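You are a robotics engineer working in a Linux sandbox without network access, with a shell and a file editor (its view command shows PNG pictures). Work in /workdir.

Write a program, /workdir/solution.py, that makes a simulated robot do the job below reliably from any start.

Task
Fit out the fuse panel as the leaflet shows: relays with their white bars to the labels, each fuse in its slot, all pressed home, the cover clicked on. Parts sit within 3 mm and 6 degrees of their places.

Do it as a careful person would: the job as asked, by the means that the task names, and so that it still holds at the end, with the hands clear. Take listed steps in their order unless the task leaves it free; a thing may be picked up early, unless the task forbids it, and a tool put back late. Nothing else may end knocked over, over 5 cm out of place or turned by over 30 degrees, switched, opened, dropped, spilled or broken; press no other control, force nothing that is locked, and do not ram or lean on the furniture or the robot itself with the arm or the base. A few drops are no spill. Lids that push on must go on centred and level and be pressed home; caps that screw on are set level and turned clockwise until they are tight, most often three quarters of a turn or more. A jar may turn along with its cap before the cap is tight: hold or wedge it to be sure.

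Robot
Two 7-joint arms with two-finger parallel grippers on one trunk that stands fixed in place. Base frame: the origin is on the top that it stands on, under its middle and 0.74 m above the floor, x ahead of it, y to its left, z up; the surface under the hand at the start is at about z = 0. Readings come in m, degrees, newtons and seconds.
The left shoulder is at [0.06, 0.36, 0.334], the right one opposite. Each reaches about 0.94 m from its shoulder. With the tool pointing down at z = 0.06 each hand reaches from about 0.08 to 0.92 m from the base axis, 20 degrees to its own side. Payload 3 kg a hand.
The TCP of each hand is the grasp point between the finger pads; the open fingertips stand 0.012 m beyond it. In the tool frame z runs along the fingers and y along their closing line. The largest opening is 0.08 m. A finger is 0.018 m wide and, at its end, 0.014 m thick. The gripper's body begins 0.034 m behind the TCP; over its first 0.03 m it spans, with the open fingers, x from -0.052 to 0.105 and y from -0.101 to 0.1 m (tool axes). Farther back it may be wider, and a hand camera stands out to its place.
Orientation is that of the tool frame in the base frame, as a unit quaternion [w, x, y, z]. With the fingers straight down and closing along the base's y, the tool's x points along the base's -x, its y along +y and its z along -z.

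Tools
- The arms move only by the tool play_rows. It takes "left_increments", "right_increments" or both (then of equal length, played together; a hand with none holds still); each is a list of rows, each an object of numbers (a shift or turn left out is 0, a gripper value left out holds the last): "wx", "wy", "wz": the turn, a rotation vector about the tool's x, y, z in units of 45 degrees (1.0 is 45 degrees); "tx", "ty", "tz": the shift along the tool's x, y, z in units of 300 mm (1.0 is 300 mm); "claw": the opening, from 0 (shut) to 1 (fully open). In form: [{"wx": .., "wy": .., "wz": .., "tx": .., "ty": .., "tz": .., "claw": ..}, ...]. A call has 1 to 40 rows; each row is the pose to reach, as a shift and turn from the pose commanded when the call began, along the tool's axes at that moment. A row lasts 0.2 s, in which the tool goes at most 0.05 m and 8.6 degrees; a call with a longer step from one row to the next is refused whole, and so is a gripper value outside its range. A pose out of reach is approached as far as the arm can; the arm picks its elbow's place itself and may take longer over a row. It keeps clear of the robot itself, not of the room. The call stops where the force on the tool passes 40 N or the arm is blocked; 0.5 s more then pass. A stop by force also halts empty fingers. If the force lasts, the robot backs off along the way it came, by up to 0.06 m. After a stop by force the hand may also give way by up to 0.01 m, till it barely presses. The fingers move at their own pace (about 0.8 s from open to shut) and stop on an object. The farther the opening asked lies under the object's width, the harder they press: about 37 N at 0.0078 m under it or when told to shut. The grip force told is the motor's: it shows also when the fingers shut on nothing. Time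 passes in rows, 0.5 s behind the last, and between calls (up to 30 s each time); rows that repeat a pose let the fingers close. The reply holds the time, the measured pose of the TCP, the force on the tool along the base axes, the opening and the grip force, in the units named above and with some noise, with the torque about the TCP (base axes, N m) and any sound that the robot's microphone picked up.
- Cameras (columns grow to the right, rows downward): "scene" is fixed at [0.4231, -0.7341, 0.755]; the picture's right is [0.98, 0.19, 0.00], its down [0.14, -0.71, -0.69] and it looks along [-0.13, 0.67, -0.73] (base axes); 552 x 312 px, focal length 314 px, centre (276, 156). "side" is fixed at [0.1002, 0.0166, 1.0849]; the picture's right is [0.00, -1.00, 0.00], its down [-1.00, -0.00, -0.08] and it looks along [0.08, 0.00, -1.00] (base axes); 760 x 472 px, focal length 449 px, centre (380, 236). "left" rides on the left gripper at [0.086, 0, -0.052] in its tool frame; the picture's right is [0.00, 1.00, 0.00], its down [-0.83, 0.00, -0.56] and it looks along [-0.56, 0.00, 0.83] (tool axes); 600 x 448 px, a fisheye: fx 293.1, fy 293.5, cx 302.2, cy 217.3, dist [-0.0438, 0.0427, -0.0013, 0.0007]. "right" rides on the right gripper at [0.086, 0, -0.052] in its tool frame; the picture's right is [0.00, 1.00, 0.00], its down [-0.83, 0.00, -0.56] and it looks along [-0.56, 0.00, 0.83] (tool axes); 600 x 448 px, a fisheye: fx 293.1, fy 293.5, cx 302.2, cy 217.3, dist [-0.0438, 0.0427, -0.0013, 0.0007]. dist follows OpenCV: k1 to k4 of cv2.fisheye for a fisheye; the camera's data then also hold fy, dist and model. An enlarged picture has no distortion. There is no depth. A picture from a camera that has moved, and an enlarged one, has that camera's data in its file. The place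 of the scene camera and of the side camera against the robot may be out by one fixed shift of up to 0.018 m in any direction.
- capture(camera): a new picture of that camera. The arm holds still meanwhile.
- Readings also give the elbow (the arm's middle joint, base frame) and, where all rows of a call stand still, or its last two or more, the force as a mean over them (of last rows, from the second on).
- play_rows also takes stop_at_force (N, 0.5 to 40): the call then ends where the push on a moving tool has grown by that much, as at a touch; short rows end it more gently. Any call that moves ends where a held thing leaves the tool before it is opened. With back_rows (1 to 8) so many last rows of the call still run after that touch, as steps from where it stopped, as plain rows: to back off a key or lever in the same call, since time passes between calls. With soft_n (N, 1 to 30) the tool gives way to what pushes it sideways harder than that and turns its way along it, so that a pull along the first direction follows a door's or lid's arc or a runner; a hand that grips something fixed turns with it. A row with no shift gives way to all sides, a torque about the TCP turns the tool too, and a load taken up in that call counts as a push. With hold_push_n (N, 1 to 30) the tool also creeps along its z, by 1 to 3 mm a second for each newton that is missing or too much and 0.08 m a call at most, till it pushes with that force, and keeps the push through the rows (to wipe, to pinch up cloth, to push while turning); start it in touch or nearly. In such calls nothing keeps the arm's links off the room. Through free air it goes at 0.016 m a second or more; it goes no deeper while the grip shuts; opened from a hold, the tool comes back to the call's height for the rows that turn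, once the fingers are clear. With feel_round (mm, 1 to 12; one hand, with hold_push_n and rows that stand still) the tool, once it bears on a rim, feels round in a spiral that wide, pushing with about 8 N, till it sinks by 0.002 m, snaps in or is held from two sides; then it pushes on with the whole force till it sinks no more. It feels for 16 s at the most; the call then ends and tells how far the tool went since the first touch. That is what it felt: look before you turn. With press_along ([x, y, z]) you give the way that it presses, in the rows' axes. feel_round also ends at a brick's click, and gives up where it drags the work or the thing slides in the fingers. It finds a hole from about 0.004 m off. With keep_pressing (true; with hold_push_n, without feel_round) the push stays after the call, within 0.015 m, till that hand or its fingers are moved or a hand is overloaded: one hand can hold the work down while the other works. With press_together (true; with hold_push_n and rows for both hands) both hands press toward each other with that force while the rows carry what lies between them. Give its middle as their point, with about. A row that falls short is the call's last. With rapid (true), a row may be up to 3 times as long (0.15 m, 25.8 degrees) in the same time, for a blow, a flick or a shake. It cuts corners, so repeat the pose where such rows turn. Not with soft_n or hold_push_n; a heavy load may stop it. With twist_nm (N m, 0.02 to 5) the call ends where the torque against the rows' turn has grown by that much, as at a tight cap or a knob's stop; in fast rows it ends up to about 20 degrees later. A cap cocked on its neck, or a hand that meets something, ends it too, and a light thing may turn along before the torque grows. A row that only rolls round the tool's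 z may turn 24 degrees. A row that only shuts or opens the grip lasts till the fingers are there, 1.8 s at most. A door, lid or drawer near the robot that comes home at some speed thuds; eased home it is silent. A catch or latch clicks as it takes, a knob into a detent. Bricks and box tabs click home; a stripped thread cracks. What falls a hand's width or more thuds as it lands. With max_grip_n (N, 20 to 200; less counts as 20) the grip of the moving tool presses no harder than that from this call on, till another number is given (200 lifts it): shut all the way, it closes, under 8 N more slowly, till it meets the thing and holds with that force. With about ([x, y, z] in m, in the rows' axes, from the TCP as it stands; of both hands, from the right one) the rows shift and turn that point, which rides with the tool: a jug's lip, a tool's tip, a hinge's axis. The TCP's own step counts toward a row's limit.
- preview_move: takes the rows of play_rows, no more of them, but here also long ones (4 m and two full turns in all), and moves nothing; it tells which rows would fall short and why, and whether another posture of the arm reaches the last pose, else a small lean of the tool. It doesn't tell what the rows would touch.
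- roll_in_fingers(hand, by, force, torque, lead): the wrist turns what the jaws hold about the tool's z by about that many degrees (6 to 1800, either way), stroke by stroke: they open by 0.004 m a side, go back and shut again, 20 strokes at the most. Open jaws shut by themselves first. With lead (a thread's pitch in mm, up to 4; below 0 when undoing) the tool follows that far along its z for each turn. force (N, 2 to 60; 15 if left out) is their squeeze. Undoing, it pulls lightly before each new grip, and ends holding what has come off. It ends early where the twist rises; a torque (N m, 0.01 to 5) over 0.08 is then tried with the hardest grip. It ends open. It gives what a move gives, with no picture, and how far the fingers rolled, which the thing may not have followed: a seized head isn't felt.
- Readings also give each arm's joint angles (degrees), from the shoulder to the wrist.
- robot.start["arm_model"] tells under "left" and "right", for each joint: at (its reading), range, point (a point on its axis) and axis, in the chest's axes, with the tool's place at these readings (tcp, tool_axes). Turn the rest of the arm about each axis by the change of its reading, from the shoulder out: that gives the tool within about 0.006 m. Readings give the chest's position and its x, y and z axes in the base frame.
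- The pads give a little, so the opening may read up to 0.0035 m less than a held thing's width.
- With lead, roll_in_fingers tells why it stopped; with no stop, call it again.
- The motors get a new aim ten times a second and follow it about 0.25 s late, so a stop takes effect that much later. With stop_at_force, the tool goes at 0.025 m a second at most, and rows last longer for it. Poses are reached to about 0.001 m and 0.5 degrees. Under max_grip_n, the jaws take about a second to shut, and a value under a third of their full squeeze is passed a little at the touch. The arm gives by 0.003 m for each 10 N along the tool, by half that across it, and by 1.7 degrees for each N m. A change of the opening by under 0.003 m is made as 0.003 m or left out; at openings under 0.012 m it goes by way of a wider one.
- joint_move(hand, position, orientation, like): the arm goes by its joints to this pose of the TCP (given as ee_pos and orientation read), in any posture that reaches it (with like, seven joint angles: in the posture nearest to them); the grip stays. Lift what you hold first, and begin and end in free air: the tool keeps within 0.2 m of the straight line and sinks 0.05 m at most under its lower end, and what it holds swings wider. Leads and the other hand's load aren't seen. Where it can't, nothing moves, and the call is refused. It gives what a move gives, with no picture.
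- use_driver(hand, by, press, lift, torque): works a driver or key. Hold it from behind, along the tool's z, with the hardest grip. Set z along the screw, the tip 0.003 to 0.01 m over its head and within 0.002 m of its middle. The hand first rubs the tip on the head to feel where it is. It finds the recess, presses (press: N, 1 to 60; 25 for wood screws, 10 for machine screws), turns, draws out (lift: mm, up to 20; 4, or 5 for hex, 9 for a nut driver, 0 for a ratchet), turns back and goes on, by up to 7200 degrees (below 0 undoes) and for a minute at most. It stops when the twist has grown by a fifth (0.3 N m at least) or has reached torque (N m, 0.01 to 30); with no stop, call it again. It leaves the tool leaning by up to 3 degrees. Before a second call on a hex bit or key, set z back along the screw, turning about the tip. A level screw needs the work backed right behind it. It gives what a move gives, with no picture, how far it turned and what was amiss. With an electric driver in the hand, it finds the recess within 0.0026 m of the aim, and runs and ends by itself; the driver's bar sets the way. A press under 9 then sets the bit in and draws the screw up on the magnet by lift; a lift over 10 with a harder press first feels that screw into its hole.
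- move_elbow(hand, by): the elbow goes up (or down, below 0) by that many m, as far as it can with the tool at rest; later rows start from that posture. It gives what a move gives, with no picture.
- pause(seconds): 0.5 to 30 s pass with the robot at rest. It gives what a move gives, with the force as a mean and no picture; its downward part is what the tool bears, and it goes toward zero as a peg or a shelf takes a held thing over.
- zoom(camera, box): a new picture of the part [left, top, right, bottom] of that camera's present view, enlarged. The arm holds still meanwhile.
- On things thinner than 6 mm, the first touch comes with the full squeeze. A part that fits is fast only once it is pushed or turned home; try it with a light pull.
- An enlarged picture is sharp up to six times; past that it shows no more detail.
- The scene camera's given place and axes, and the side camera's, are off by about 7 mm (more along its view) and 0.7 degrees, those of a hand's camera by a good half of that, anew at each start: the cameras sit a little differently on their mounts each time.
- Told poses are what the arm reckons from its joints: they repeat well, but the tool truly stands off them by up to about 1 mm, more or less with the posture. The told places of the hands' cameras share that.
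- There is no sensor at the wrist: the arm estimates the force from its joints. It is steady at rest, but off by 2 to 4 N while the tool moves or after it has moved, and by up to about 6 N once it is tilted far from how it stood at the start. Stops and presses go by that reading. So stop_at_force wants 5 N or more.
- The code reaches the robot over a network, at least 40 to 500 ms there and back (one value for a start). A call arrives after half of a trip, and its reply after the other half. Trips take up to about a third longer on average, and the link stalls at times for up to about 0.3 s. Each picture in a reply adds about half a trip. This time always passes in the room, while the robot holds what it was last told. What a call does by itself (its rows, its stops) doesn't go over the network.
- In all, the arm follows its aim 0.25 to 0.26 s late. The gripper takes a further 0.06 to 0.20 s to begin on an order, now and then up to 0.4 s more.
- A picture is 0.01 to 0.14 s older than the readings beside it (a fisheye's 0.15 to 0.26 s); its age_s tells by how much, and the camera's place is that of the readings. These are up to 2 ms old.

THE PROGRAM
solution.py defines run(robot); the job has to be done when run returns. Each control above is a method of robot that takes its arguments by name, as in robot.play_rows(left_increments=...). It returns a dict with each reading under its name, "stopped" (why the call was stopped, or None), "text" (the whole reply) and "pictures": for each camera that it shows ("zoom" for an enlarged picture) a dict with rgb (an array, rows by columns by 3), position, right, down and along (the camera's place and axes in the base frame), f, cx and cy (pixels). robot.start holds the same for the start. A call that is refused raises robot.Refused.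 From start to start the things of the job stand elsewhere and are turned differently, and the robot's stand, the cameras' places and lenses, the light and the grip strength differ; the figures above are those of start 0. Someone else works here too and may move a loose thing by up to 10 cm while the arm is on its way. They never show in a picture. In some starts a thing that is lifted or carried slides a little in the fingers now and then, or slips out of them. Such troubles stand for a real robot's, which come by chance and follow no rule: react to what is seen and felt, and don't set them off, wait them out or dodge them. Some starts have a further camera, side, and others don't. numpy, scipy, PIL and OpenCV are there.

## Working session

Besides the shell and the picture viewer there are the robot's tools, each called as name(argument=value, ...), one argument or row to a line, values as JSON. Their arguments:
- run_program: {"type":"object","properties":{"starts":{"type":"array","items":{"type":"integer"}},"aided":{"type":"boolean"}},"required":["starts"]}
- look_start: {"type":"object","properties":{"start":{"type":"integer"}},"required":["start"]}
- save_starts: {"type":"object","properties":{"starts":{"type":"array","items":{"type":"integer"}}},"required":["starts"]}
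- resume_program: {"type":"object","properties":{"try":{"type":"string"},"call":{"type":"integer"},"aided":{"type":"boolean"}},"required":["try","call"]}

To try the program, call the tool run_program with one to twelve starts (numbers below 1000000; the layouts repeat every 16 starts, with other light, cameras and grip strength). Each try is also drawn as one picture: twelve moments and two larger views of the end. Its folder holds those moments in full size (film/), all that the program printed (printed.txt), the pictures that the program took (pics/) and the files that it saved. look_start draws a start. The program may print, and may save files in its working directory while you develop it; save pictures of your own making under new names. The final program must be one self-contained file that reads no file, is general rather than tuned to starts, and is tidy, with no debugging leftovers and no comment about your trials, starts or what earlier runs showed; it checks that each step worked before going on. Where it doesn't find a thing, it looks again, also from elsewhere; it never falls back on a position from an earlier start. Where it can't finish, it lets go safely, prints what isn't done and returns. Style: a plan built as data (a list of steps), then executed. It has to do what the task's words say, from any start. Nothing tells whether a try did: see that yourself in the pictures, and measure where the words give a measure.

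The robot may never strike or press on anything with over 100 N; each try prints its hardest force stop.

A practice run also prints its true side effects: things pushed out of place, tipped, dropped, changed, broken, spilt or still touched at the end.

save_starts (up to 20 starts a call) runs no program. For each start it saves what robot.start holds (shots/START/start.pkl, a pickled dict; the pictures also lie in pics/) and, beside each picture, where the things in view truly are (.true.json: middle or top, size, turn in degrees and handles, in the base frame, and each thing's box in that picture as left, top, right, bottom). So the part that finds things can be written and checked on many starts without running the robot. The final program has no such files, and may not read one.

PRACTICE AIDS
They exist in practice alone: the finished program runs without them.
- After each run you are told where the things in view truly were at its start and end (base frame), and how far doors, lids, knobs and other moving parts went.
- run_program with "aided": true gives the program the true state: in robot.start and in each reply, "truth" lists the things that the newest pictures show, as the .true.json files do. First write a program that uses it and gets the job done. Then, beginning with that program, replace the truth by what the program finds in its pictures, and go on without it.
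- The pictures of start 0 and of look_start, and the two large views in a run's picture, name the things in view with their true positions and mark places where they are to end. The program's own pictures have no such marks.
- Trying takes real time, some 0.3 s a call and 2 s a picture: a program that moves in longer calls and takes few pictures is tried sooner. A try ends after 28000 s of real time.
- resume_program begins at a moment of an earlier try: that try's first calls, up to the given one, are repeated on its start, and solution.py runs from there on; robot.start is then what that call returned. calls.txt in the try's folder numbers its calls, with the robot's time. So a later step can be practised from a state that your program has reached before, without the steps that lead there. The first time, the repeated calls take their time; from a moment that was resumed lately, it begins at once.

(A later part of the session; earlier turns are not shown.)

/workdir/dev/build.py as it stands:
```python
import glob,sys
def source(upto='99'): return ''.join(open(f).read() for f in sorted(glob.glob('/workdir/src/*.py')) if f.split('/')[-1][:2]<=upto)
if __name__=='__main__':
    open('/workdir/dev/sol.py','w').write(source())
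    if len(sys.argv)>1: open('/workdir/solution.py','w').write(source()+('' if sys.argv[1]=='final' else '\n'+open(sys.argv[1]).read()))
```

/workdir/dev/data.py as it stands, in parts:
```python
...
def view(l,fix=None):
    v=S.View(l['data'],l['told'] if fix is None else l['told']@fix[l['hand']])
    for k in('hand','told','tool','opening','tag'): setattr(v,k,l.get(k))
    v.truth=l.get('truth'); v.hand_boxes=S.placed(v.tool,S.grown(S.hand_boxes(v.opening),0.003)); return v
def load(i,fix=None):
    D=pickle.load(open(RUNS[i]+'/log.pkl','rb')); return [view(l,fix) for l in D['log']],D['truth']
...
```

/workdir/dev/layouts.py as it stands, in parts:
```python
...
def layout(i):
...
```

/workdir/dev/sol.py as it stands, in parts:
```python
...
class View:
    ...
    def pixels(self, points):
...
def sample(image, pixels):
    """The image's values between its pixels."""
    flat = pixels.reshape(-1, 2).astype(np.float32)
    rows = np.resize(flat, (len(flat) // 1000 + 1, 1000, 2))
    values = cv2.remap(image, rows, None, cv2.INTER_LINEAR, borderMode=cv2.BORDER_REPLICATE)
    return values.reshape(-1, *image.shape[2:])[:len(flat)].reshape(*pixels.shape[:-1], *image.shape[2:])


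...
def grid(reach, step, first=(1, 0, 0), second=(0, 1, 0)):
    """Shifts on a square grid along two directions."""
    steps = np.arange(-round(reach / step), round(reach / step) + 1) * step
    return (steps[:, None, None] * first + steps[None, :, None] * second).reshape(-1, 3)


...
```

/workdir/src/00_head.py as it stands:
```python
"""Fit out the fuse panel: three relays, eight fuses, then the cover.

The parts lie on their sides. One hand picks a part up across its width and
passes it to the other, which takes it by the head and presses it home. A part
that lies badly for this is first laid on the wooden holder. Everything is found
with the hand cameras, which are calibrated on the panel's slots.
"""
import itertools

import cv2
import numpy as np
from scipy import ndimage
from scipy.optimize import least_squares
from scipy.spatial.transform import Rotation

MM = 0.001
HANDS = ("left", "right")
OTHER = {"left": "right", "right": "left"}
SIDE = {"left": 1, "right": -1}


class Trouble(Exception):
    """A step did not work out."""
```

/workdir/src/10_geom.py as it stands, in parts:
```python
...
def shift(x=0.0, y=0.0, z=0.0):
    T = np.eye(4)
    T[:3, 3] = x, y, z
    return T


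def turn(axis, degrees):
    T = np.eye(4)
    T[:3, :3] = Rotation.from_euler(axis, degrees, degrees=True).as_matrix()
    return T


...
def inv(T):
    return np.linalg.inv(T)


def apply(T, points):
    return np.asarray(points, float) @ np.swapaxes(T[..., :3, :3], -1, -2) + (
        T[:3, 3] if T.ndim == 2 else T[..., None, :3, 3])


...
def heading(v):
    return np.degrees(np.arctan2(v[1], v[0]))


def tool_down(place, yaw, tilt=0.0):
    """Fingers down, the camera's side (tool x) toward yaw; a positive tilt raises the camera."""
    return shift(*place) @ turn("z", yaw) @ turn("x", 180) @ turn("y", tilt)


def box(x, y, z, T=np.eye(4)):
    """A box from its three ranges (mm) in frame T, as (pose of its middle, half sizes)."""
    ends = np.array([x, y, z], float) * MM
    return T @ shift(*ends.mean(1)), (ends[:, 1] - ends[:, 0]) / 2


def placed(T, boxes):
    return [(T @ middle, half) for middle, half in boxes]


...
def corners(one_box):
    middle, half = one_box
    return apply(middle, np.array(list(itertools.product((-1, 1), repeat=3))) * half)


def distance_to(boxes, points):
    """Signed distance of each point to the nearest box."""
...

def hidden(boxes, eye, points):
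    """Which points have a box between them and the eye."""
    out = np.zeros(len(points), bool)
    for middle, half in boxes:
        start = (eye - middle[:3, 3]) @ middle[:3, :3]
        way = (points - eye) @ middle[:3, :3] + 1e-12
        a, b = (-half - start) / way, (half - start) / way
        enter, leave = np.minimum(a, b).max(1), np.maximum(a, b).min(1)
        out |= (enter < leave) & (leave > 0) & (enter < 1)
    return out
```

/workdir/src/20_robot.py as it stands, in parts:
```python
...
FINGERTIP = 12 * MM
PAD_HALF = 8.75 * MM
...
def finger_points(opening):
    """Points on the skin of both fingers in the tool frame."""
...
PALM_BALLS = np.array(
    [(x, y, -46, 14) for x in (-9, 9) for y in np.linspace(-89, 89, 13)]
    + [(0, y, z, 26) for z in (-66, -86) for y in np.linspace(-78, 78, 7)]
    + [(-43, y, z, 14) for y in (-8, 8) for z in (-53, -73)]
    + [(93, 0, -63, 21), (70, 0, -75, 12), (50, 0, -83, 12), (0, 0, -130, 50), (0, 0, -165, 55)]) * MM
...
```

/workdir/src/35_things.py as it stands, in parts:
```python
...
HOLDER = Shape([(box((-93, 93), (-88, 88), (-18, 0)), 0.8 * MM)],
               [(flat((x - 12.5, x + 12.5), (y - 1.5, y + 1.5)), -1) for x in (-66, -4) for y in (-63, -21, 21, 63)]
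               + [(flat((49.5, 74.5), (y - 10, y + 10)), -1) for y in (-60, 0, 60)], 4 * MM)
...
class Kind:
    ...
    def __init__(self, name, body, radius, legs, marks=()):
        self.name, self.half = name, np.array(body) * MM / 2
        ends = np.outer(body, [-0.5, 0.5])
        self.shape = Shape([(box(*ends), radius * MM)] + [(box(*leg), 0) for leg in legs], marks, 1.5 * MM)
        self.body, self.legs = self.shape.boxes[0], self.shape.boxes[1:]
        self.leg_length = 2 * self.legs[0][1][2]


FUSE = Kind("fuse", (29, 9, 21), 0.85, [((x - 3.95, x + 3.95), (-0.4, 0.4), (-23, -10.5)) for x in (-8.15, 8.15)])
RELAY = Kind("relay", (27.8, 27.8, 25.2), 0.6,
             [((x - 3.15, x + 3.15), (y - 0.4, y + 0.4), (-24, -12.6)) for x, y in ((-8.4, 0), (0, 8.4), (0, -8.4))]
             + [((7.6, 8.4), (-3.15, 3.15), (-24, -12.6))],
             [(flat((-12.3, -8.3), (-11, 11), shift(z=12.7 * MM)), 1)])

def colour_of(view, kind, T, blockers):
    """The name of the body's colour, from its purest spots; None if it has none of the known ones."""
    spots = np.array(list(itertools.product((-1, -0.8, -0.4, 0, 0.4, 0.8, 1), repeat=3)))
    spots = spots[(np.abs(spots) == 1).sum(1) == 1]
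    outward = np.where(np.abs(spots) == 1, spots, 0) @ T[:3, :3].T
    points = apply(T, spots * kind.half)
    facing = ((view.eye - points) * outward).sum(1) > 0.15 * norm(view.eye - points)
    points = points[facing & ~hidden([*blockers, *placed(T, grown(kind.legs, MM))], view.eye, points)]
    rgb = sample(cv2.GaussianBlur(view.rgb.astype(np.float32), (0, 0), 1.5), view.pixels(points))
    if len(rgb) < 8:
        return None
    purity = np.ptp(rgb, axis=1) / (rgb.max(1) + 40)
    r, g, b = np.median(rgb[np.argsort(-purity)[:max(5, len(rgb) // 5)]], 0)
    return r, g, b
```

```bash
cd /workdir && python3 - <<'E'
s=open('/workdir/src/35_things.py').read()
i=s.index('def colour_of(')
s=s[:i]+'''def colour_of(view, kind, T, blockers):
    """The name of the colour of the body's upper face; None where glare or a cover hides it."""
    up = np.abs(T[2, :3]).argmax()
    spots = np.roll(np.insert(grid(0.8, 0.4)[:, :2], 0, np.sign(T[2, up]), 1), up, 1)
    points = apply(T, spots * kind.half)
    points = points[~hidden([*blockers, *placed(T, kind.legs)], view.eye, points)]
    if len(points) < 8:
        return None
    rgb = np.median(sample(cv2.blur(view.rgb, (5, 5)), view.pixels(points)), 0)
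    if kind is RELAY:
        warmth = np.log((rgb[0] + 6) / (rgb[2] + 6))
        return "brown" if warmth > 0.35 else "grey" if warmth < 0.13 and rgb.max() < 225 else None
    hue, saturation, _ = colorsys.rgb_to_hsv(*rgb)
    hue = (hue * 360 + 60) % 360 - 60
    return next((name for name, (low, high) in HUES.items() if low < hue < high and saturation > 0.45), None)


class Part:
    """A fuse or a relay, and where it was last seen."""

    def __init__(self, kind, pose, colour):
        self.kind, self.pose, self.colour = kind, pose, colour

    def boxes(self):
        return placed(self.pose, [self.kind.body, self.kind.leg_room])


'''
s=s.replace('''        self.leg_length = 2 * self.legs[0][1][2]
''','''        self.leg_length = 2 * self.legs[0][1][2]
        self.leg_room = box(*np.c_[np.min(legs, 0)[:, 0], np.max(legs, 0)[:, 1]])
        self.corners = np.vstack([corners(b) for b in self.shape.boxes])
''')
s=s.replace('''def colour_of(''','''HUES = {"red": (-20, 9), "orange": (13, 31), "yellow": (36, 66), "green": (105, 160), "blue": (200, 250)}


def colour_of(''')
open('/workdir/src/35_things.py','w').write(s)
s=open('/workdir/src/00_head.py').read()
s=s.replace("import itertools\n","import colorsys\nimport itertools\nfrom collections import namedtuple\n")
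open('/workdir/src/00_head.py','w').write(s)
s=open('/workdir/src/10_geom.py').read()
s=s.replace('''def hidden(''','''def near(boxes, point, reach):
    return [b for b in boxes if distance_to([b], point) < reach]


def hidden(''')
open('/workdir/src/10_geom.py','w').write(s)
E
cat > src/45_grasp.py <<'E'
# ---------------------------------------------------------------- ways to take a part

Grasp = namedtuple("Grasp", "cost tool opening width")
PASSING_OFFSET = 10.25 * MM
FLOOR_GAP = 1.5 * MM


def clearance(tools, opening, boxes):
    """How far the hand keeps from the boxes at each of the tool's poses."""
    place = tools[0, :3, 3]
    fingers = distance_to(near(boxes, place, 0.09), apply(tools, finger_points(opening))).min(1)
    middles = apply(tools, PALM_BALLS[:, :3])
    palm = (np.minimum(distance_to(near(boxes, place, 0.25), middles), middles[..., 2]) - PALM_BALLS[:, 3]).min(1)
    return np.minimum(fingers, palm - 2 * MM)


def grasps(part, boxes, to_pass):
    """Grasps on a lying part that keep clear of the boxes, the best first.

    To be passed on, a part is taken across its width near the legs, with the camera on their side.
    """
    T, kind = part.pose, part.kind
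    points = apply(T, kind.corners)
    floor, top = points[:, 2].min(), apply(T, corners(kind.body))[:, 2].max()
    up = np.abs(T[2, :3]).argmax()
    found = []
    for (closing, along), side in itertools.product(itertools.permutations({0, 1, 2} - {up}), (1, -1)):
        if to_pass and (along != 2 or side > 0 or kind is FUSE and closing != 0):
            continue
        offsets = [PASSING_OFFSET] if to_pass else np.array([0, -6, 6, -11, 11] if closing != 2 else [0, -3, 3]) * MM
        tilts = (0, 10, -10) if to_pass else (0, 12, -12, 25, -25, 38, -38)
        heights = {max(floor + FLOOR_GAP, top - depth * MM) for depth in ((17,) if to_pass else (17, 8))}
        for skew in (0,) if to_pass else SKEWS:
            yaw = heading(side * T[:3, along]) + skew
            frame = shift(*T[:2, 3]) @ turn("z", yaw)
            across = apply(inv(frame), points)[:, 1]
            width, middle = np.ptp(across), (across.max() + across.min()) / 2
            ways = list(itertools.product(tilts, offsets, heights))
            tools = np.array([frame @ tool_down((offset, middle, height + FINGERTIP * np.cos(np.radians(tilt))
                                                 + PAD_HALF * np.sin(np.radians(abs(tilt)))), 0, tilt)
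                              for tilt, offset, height in ways])
            effort = np.array([abs(tilt) / 40 + (0 if to_pass else abs(offset) / 0.02) + (height - min(heights)) / 0.03
                               for tilt, offset, height in ways]) + 0.5 * (closing == 2) + abs(skew) / 15
            for gaps in np.array([(5, 5), (3, 3), (1.5, 5), (5, 1.5), (1.5, 1.5)]) * MM:
                moved = tools @ shift(y=(gaps[0] - gaps[1]) / 2)
                room = clearance(moved, width + gaps.sum(), boxes)
                costs = effort + 3 * np.exp(-np.maximum(room, 0) / (1.5 * MM)) + 2 * np.exp(-gaps / MM).sum()
                found += [Grasp(costs[k], moved[k], width + gaps.sum(), width) for k in np.flatnonzero(room > 0.8 * MM)]
    return sorted(found, key=lambda grasp: grasp.cost)


SKEWS = (0, 15, -15, 30, -30)
E
python3 dev/build.py; cd dev; cat > world.py <<'E'
from data import *
from layouts import layout
MM=0.001
def world(i):
    FIX=pickle.load(open('/workdir/dev/fix.pkl','rb')); OUT=pickle.load(open('/workdir/dev/parts.pkl','rb')); L=layout(i)
    V,T=load(i); parts=[]
    for ii,k,n,sc,so,X,d,dy in OUT:
        if ii==i:
            K=S.FUSE if n=='fuse' else S.RELAY; X=X.copy(); X[:2,3]-=d[:2]/1000; yaw=S.heading(X[:3,2])
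            parts.append(S.Part(K,S.shift(X[0,3],X[1,3],K.half[1])@S.turn('z',yaw-90)@S.turn('x',-90),V[k].truth['name'].split()[0]))
    P=S.shift(L['panel'][0],L['panel'][1]-0.001,0.033); H=S.shift(*L['holder'],0.018); lt=L['leaf']; c=L['cover']
    foot=S.shift(*lt['centre'][:2])@S.turn('z',lt['yaw']+90)@S.shift(-0.0965)
    fixed=S.placed(P,S.PANEL_BOXES)+S.placed(H,S.HOLDER.boxes)+S.placed(S.shift(*c['centre'][:2],0.043)@S.turn('z',c['yaw']),S.COVER_BOXES)+S.placed(S.shift(H[0,3]-0.015,H[1,3]+0.295),S.TRAY_BOXES)+[S.box((0,120),(-220,220),(-10,305),foot@S.turn('y',27))]+S.ROBOT_POST+S.ARM_FEET
    full=[b for K,sl in((S.FUSE,S.FUSE_SLOTS),(S.RELAY,S.RELAY_SLOTS)) for s in sl for b in S.placed(P@s@S.shift(z=K.half[2]),[K.body])]
    return parts,fixed,full,P,H
if __name__=='__main__':
    import time
    for i in range(16):
        parts,fixed,full,P,H=world(i); out=[]; t0=time.time()
        for p in parts:
            oth=[b for q in parts if q is not p for b in q.boxes()]
            d=S.grasps(p,fixed+full+oth,True)
            if d and d[0].cost<1.5: continue
            f=lambda g:'%.1f'%g[0].cost if g else '--'
            a=S.grasps(p,fixed+oth,False)
            out.append(f"{p.colour[:3]}{p.kind.name[0]} d{f(d)} d0{f(S.grasps(p,fixed+oth,True))} any{f(a)} alone{f(S.grasps(p,fixed,False)) if not a or a[0].cost>1.5 else ''} full{f(S.grasps(p,fixed+full+oth,False))}")
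        print(i,len(parts),' | '.join(out),'%.1fs'%(time.time()-t0))
E
python3 world.py
```

```text
0 11 yelf d-- d0-- any0.3 alone full0.3 | redf d-- d0-- any0.0 alone full0.0 1.9s
1 11 yelf d-- d0-- any1.7 alone1.7 full1.7 | oraf d-- d0-- any0.5 alone full0.5 | yelf d-- d0-- any0.0 alone full0.0 | bluf d-- d0-- any0.8 alone full1.5 | bror d-- d0-- any1.3 alone full1.3 | grer d-- d0-- any2.0 alone2.0 full2.0 10.5s
2 11 gref d-- d0-- any0.1 alone full0.1 | oraf d-- d00.4 any0.8 alone full2.2 | yelf d-- d0-- any1.1 alone full1.1 4.0s
3 11  0.1s
4 11 redf d-- d0-- any0.5 alone full0.5 | gref d-- d0-- any0.5 alone full0.5 | grer d-- d0-- any0.8 alone full1.1 4.2s
5 11 bluf d2.9 d02.9 any0.7 alone full0.7 | gref d-- d0-- any0.5 alone full0.5 | bluf d-- d0-- any0.5 alone full0.5 | redf d-- d0-- any0.5 alone full0.8 | oraf d-- d0-- any0.0 alone full0.0 7.5s
6 11 bror d-- d0-- any0.5 alone full0.5 | gref d-- d0-- any0.5 alone full0.5 | bluf d-- d0-- any0.5 alone full0.5 | gref d-- d0-- any0.4 alone full0.4 | yelf d2.2 d02.2 any0.4 alone full0.4 | redf d2.0 d02.0 any0.0 alone full0.0 | grer d-- d0-- any0.5 alone full0.5 10.8s
7 11 yelf d-- d0-- any0.5 alone full0.5 | grer d-- d0-- any0.5 alone full0.5 | grer d-- d0-- any0.5 alone full0.5 | bror d-- d0-- any0.6 alone full0.6 | bluf d-- d01.6 any0.5 alone full0.8 6.5s
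8 11 gref d-- d0-- any1.7 alone1.7 full2.2 | yelf d-- d0-- any1.7 alone0.5 full1.7 | oraf d-- d00.0 any0.0 alone full0.4 | grer d-- d00.1 any0.1 alone full0.3 | redf d-- d00.8 any0.5 alone full0.5 | gref d-- d0-- any0.4 alone full0.4 10.3s
9 11 bluf d2.3 d02.3 any0.5 alone full0.6 | gref d-- d00.0 any0.0 alone full0.5 | gref d-- d0-- any0.0 alone full0.1 4.8s
10 11 bror d-- d0-- any0.5 alone full0.5 | gref d-- d0-- any0.0 alone full0.0 | grer d-- d0-- any2.0 alone2.0 full2.0 5.2s
11 11 bluf d-- d0-- any0.8 alone full1.3 | gref d-- d00.0 any0.0 alone full0.5 | bluf d-- d0-- any0.5 alone full0.5 3.4s
12 10 gref d-- d0-- any1.9 alone1.9 full2.4 | yelf d-- d01.9 any2.5 alone2.5 full-- 3.2s
13 11 yelf d-- d0-- any0.5 alone full0.5 | yelf d-- d0-- any1.0 alone full1.0 | grer d-- d0-- any0.5 alone full0.5 | redf d-- d0-- any1.2 alone full1.2 | gref d-- d0-- any0.5 alone full0.8 | grer d-- d0-- any0.5 alone full0.5 8.2s
14 11 grer d-- d0-- any0.5 alone full0.5 | gref d-- d0-- any0.0 alone full0.0 | bluf d1.6 d00.8 any1.2 alone full1.2 | gref d-- d00.0 any0.4 alone full1.7 | grer d-- d0-- any0.6 alone full0.6 7.2s
15 11 yelf d-- d0-- any0.5 alone full0.5 | bror d-- d0-- any0.5 alone full0.5 | redf d-- d0-- any0.5 alone full2.3 | gref d-- d02.1 any2.3 alone2.3 full-- | yelf d-- d02.0 any0.5 alone full0.6 7.2s
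```

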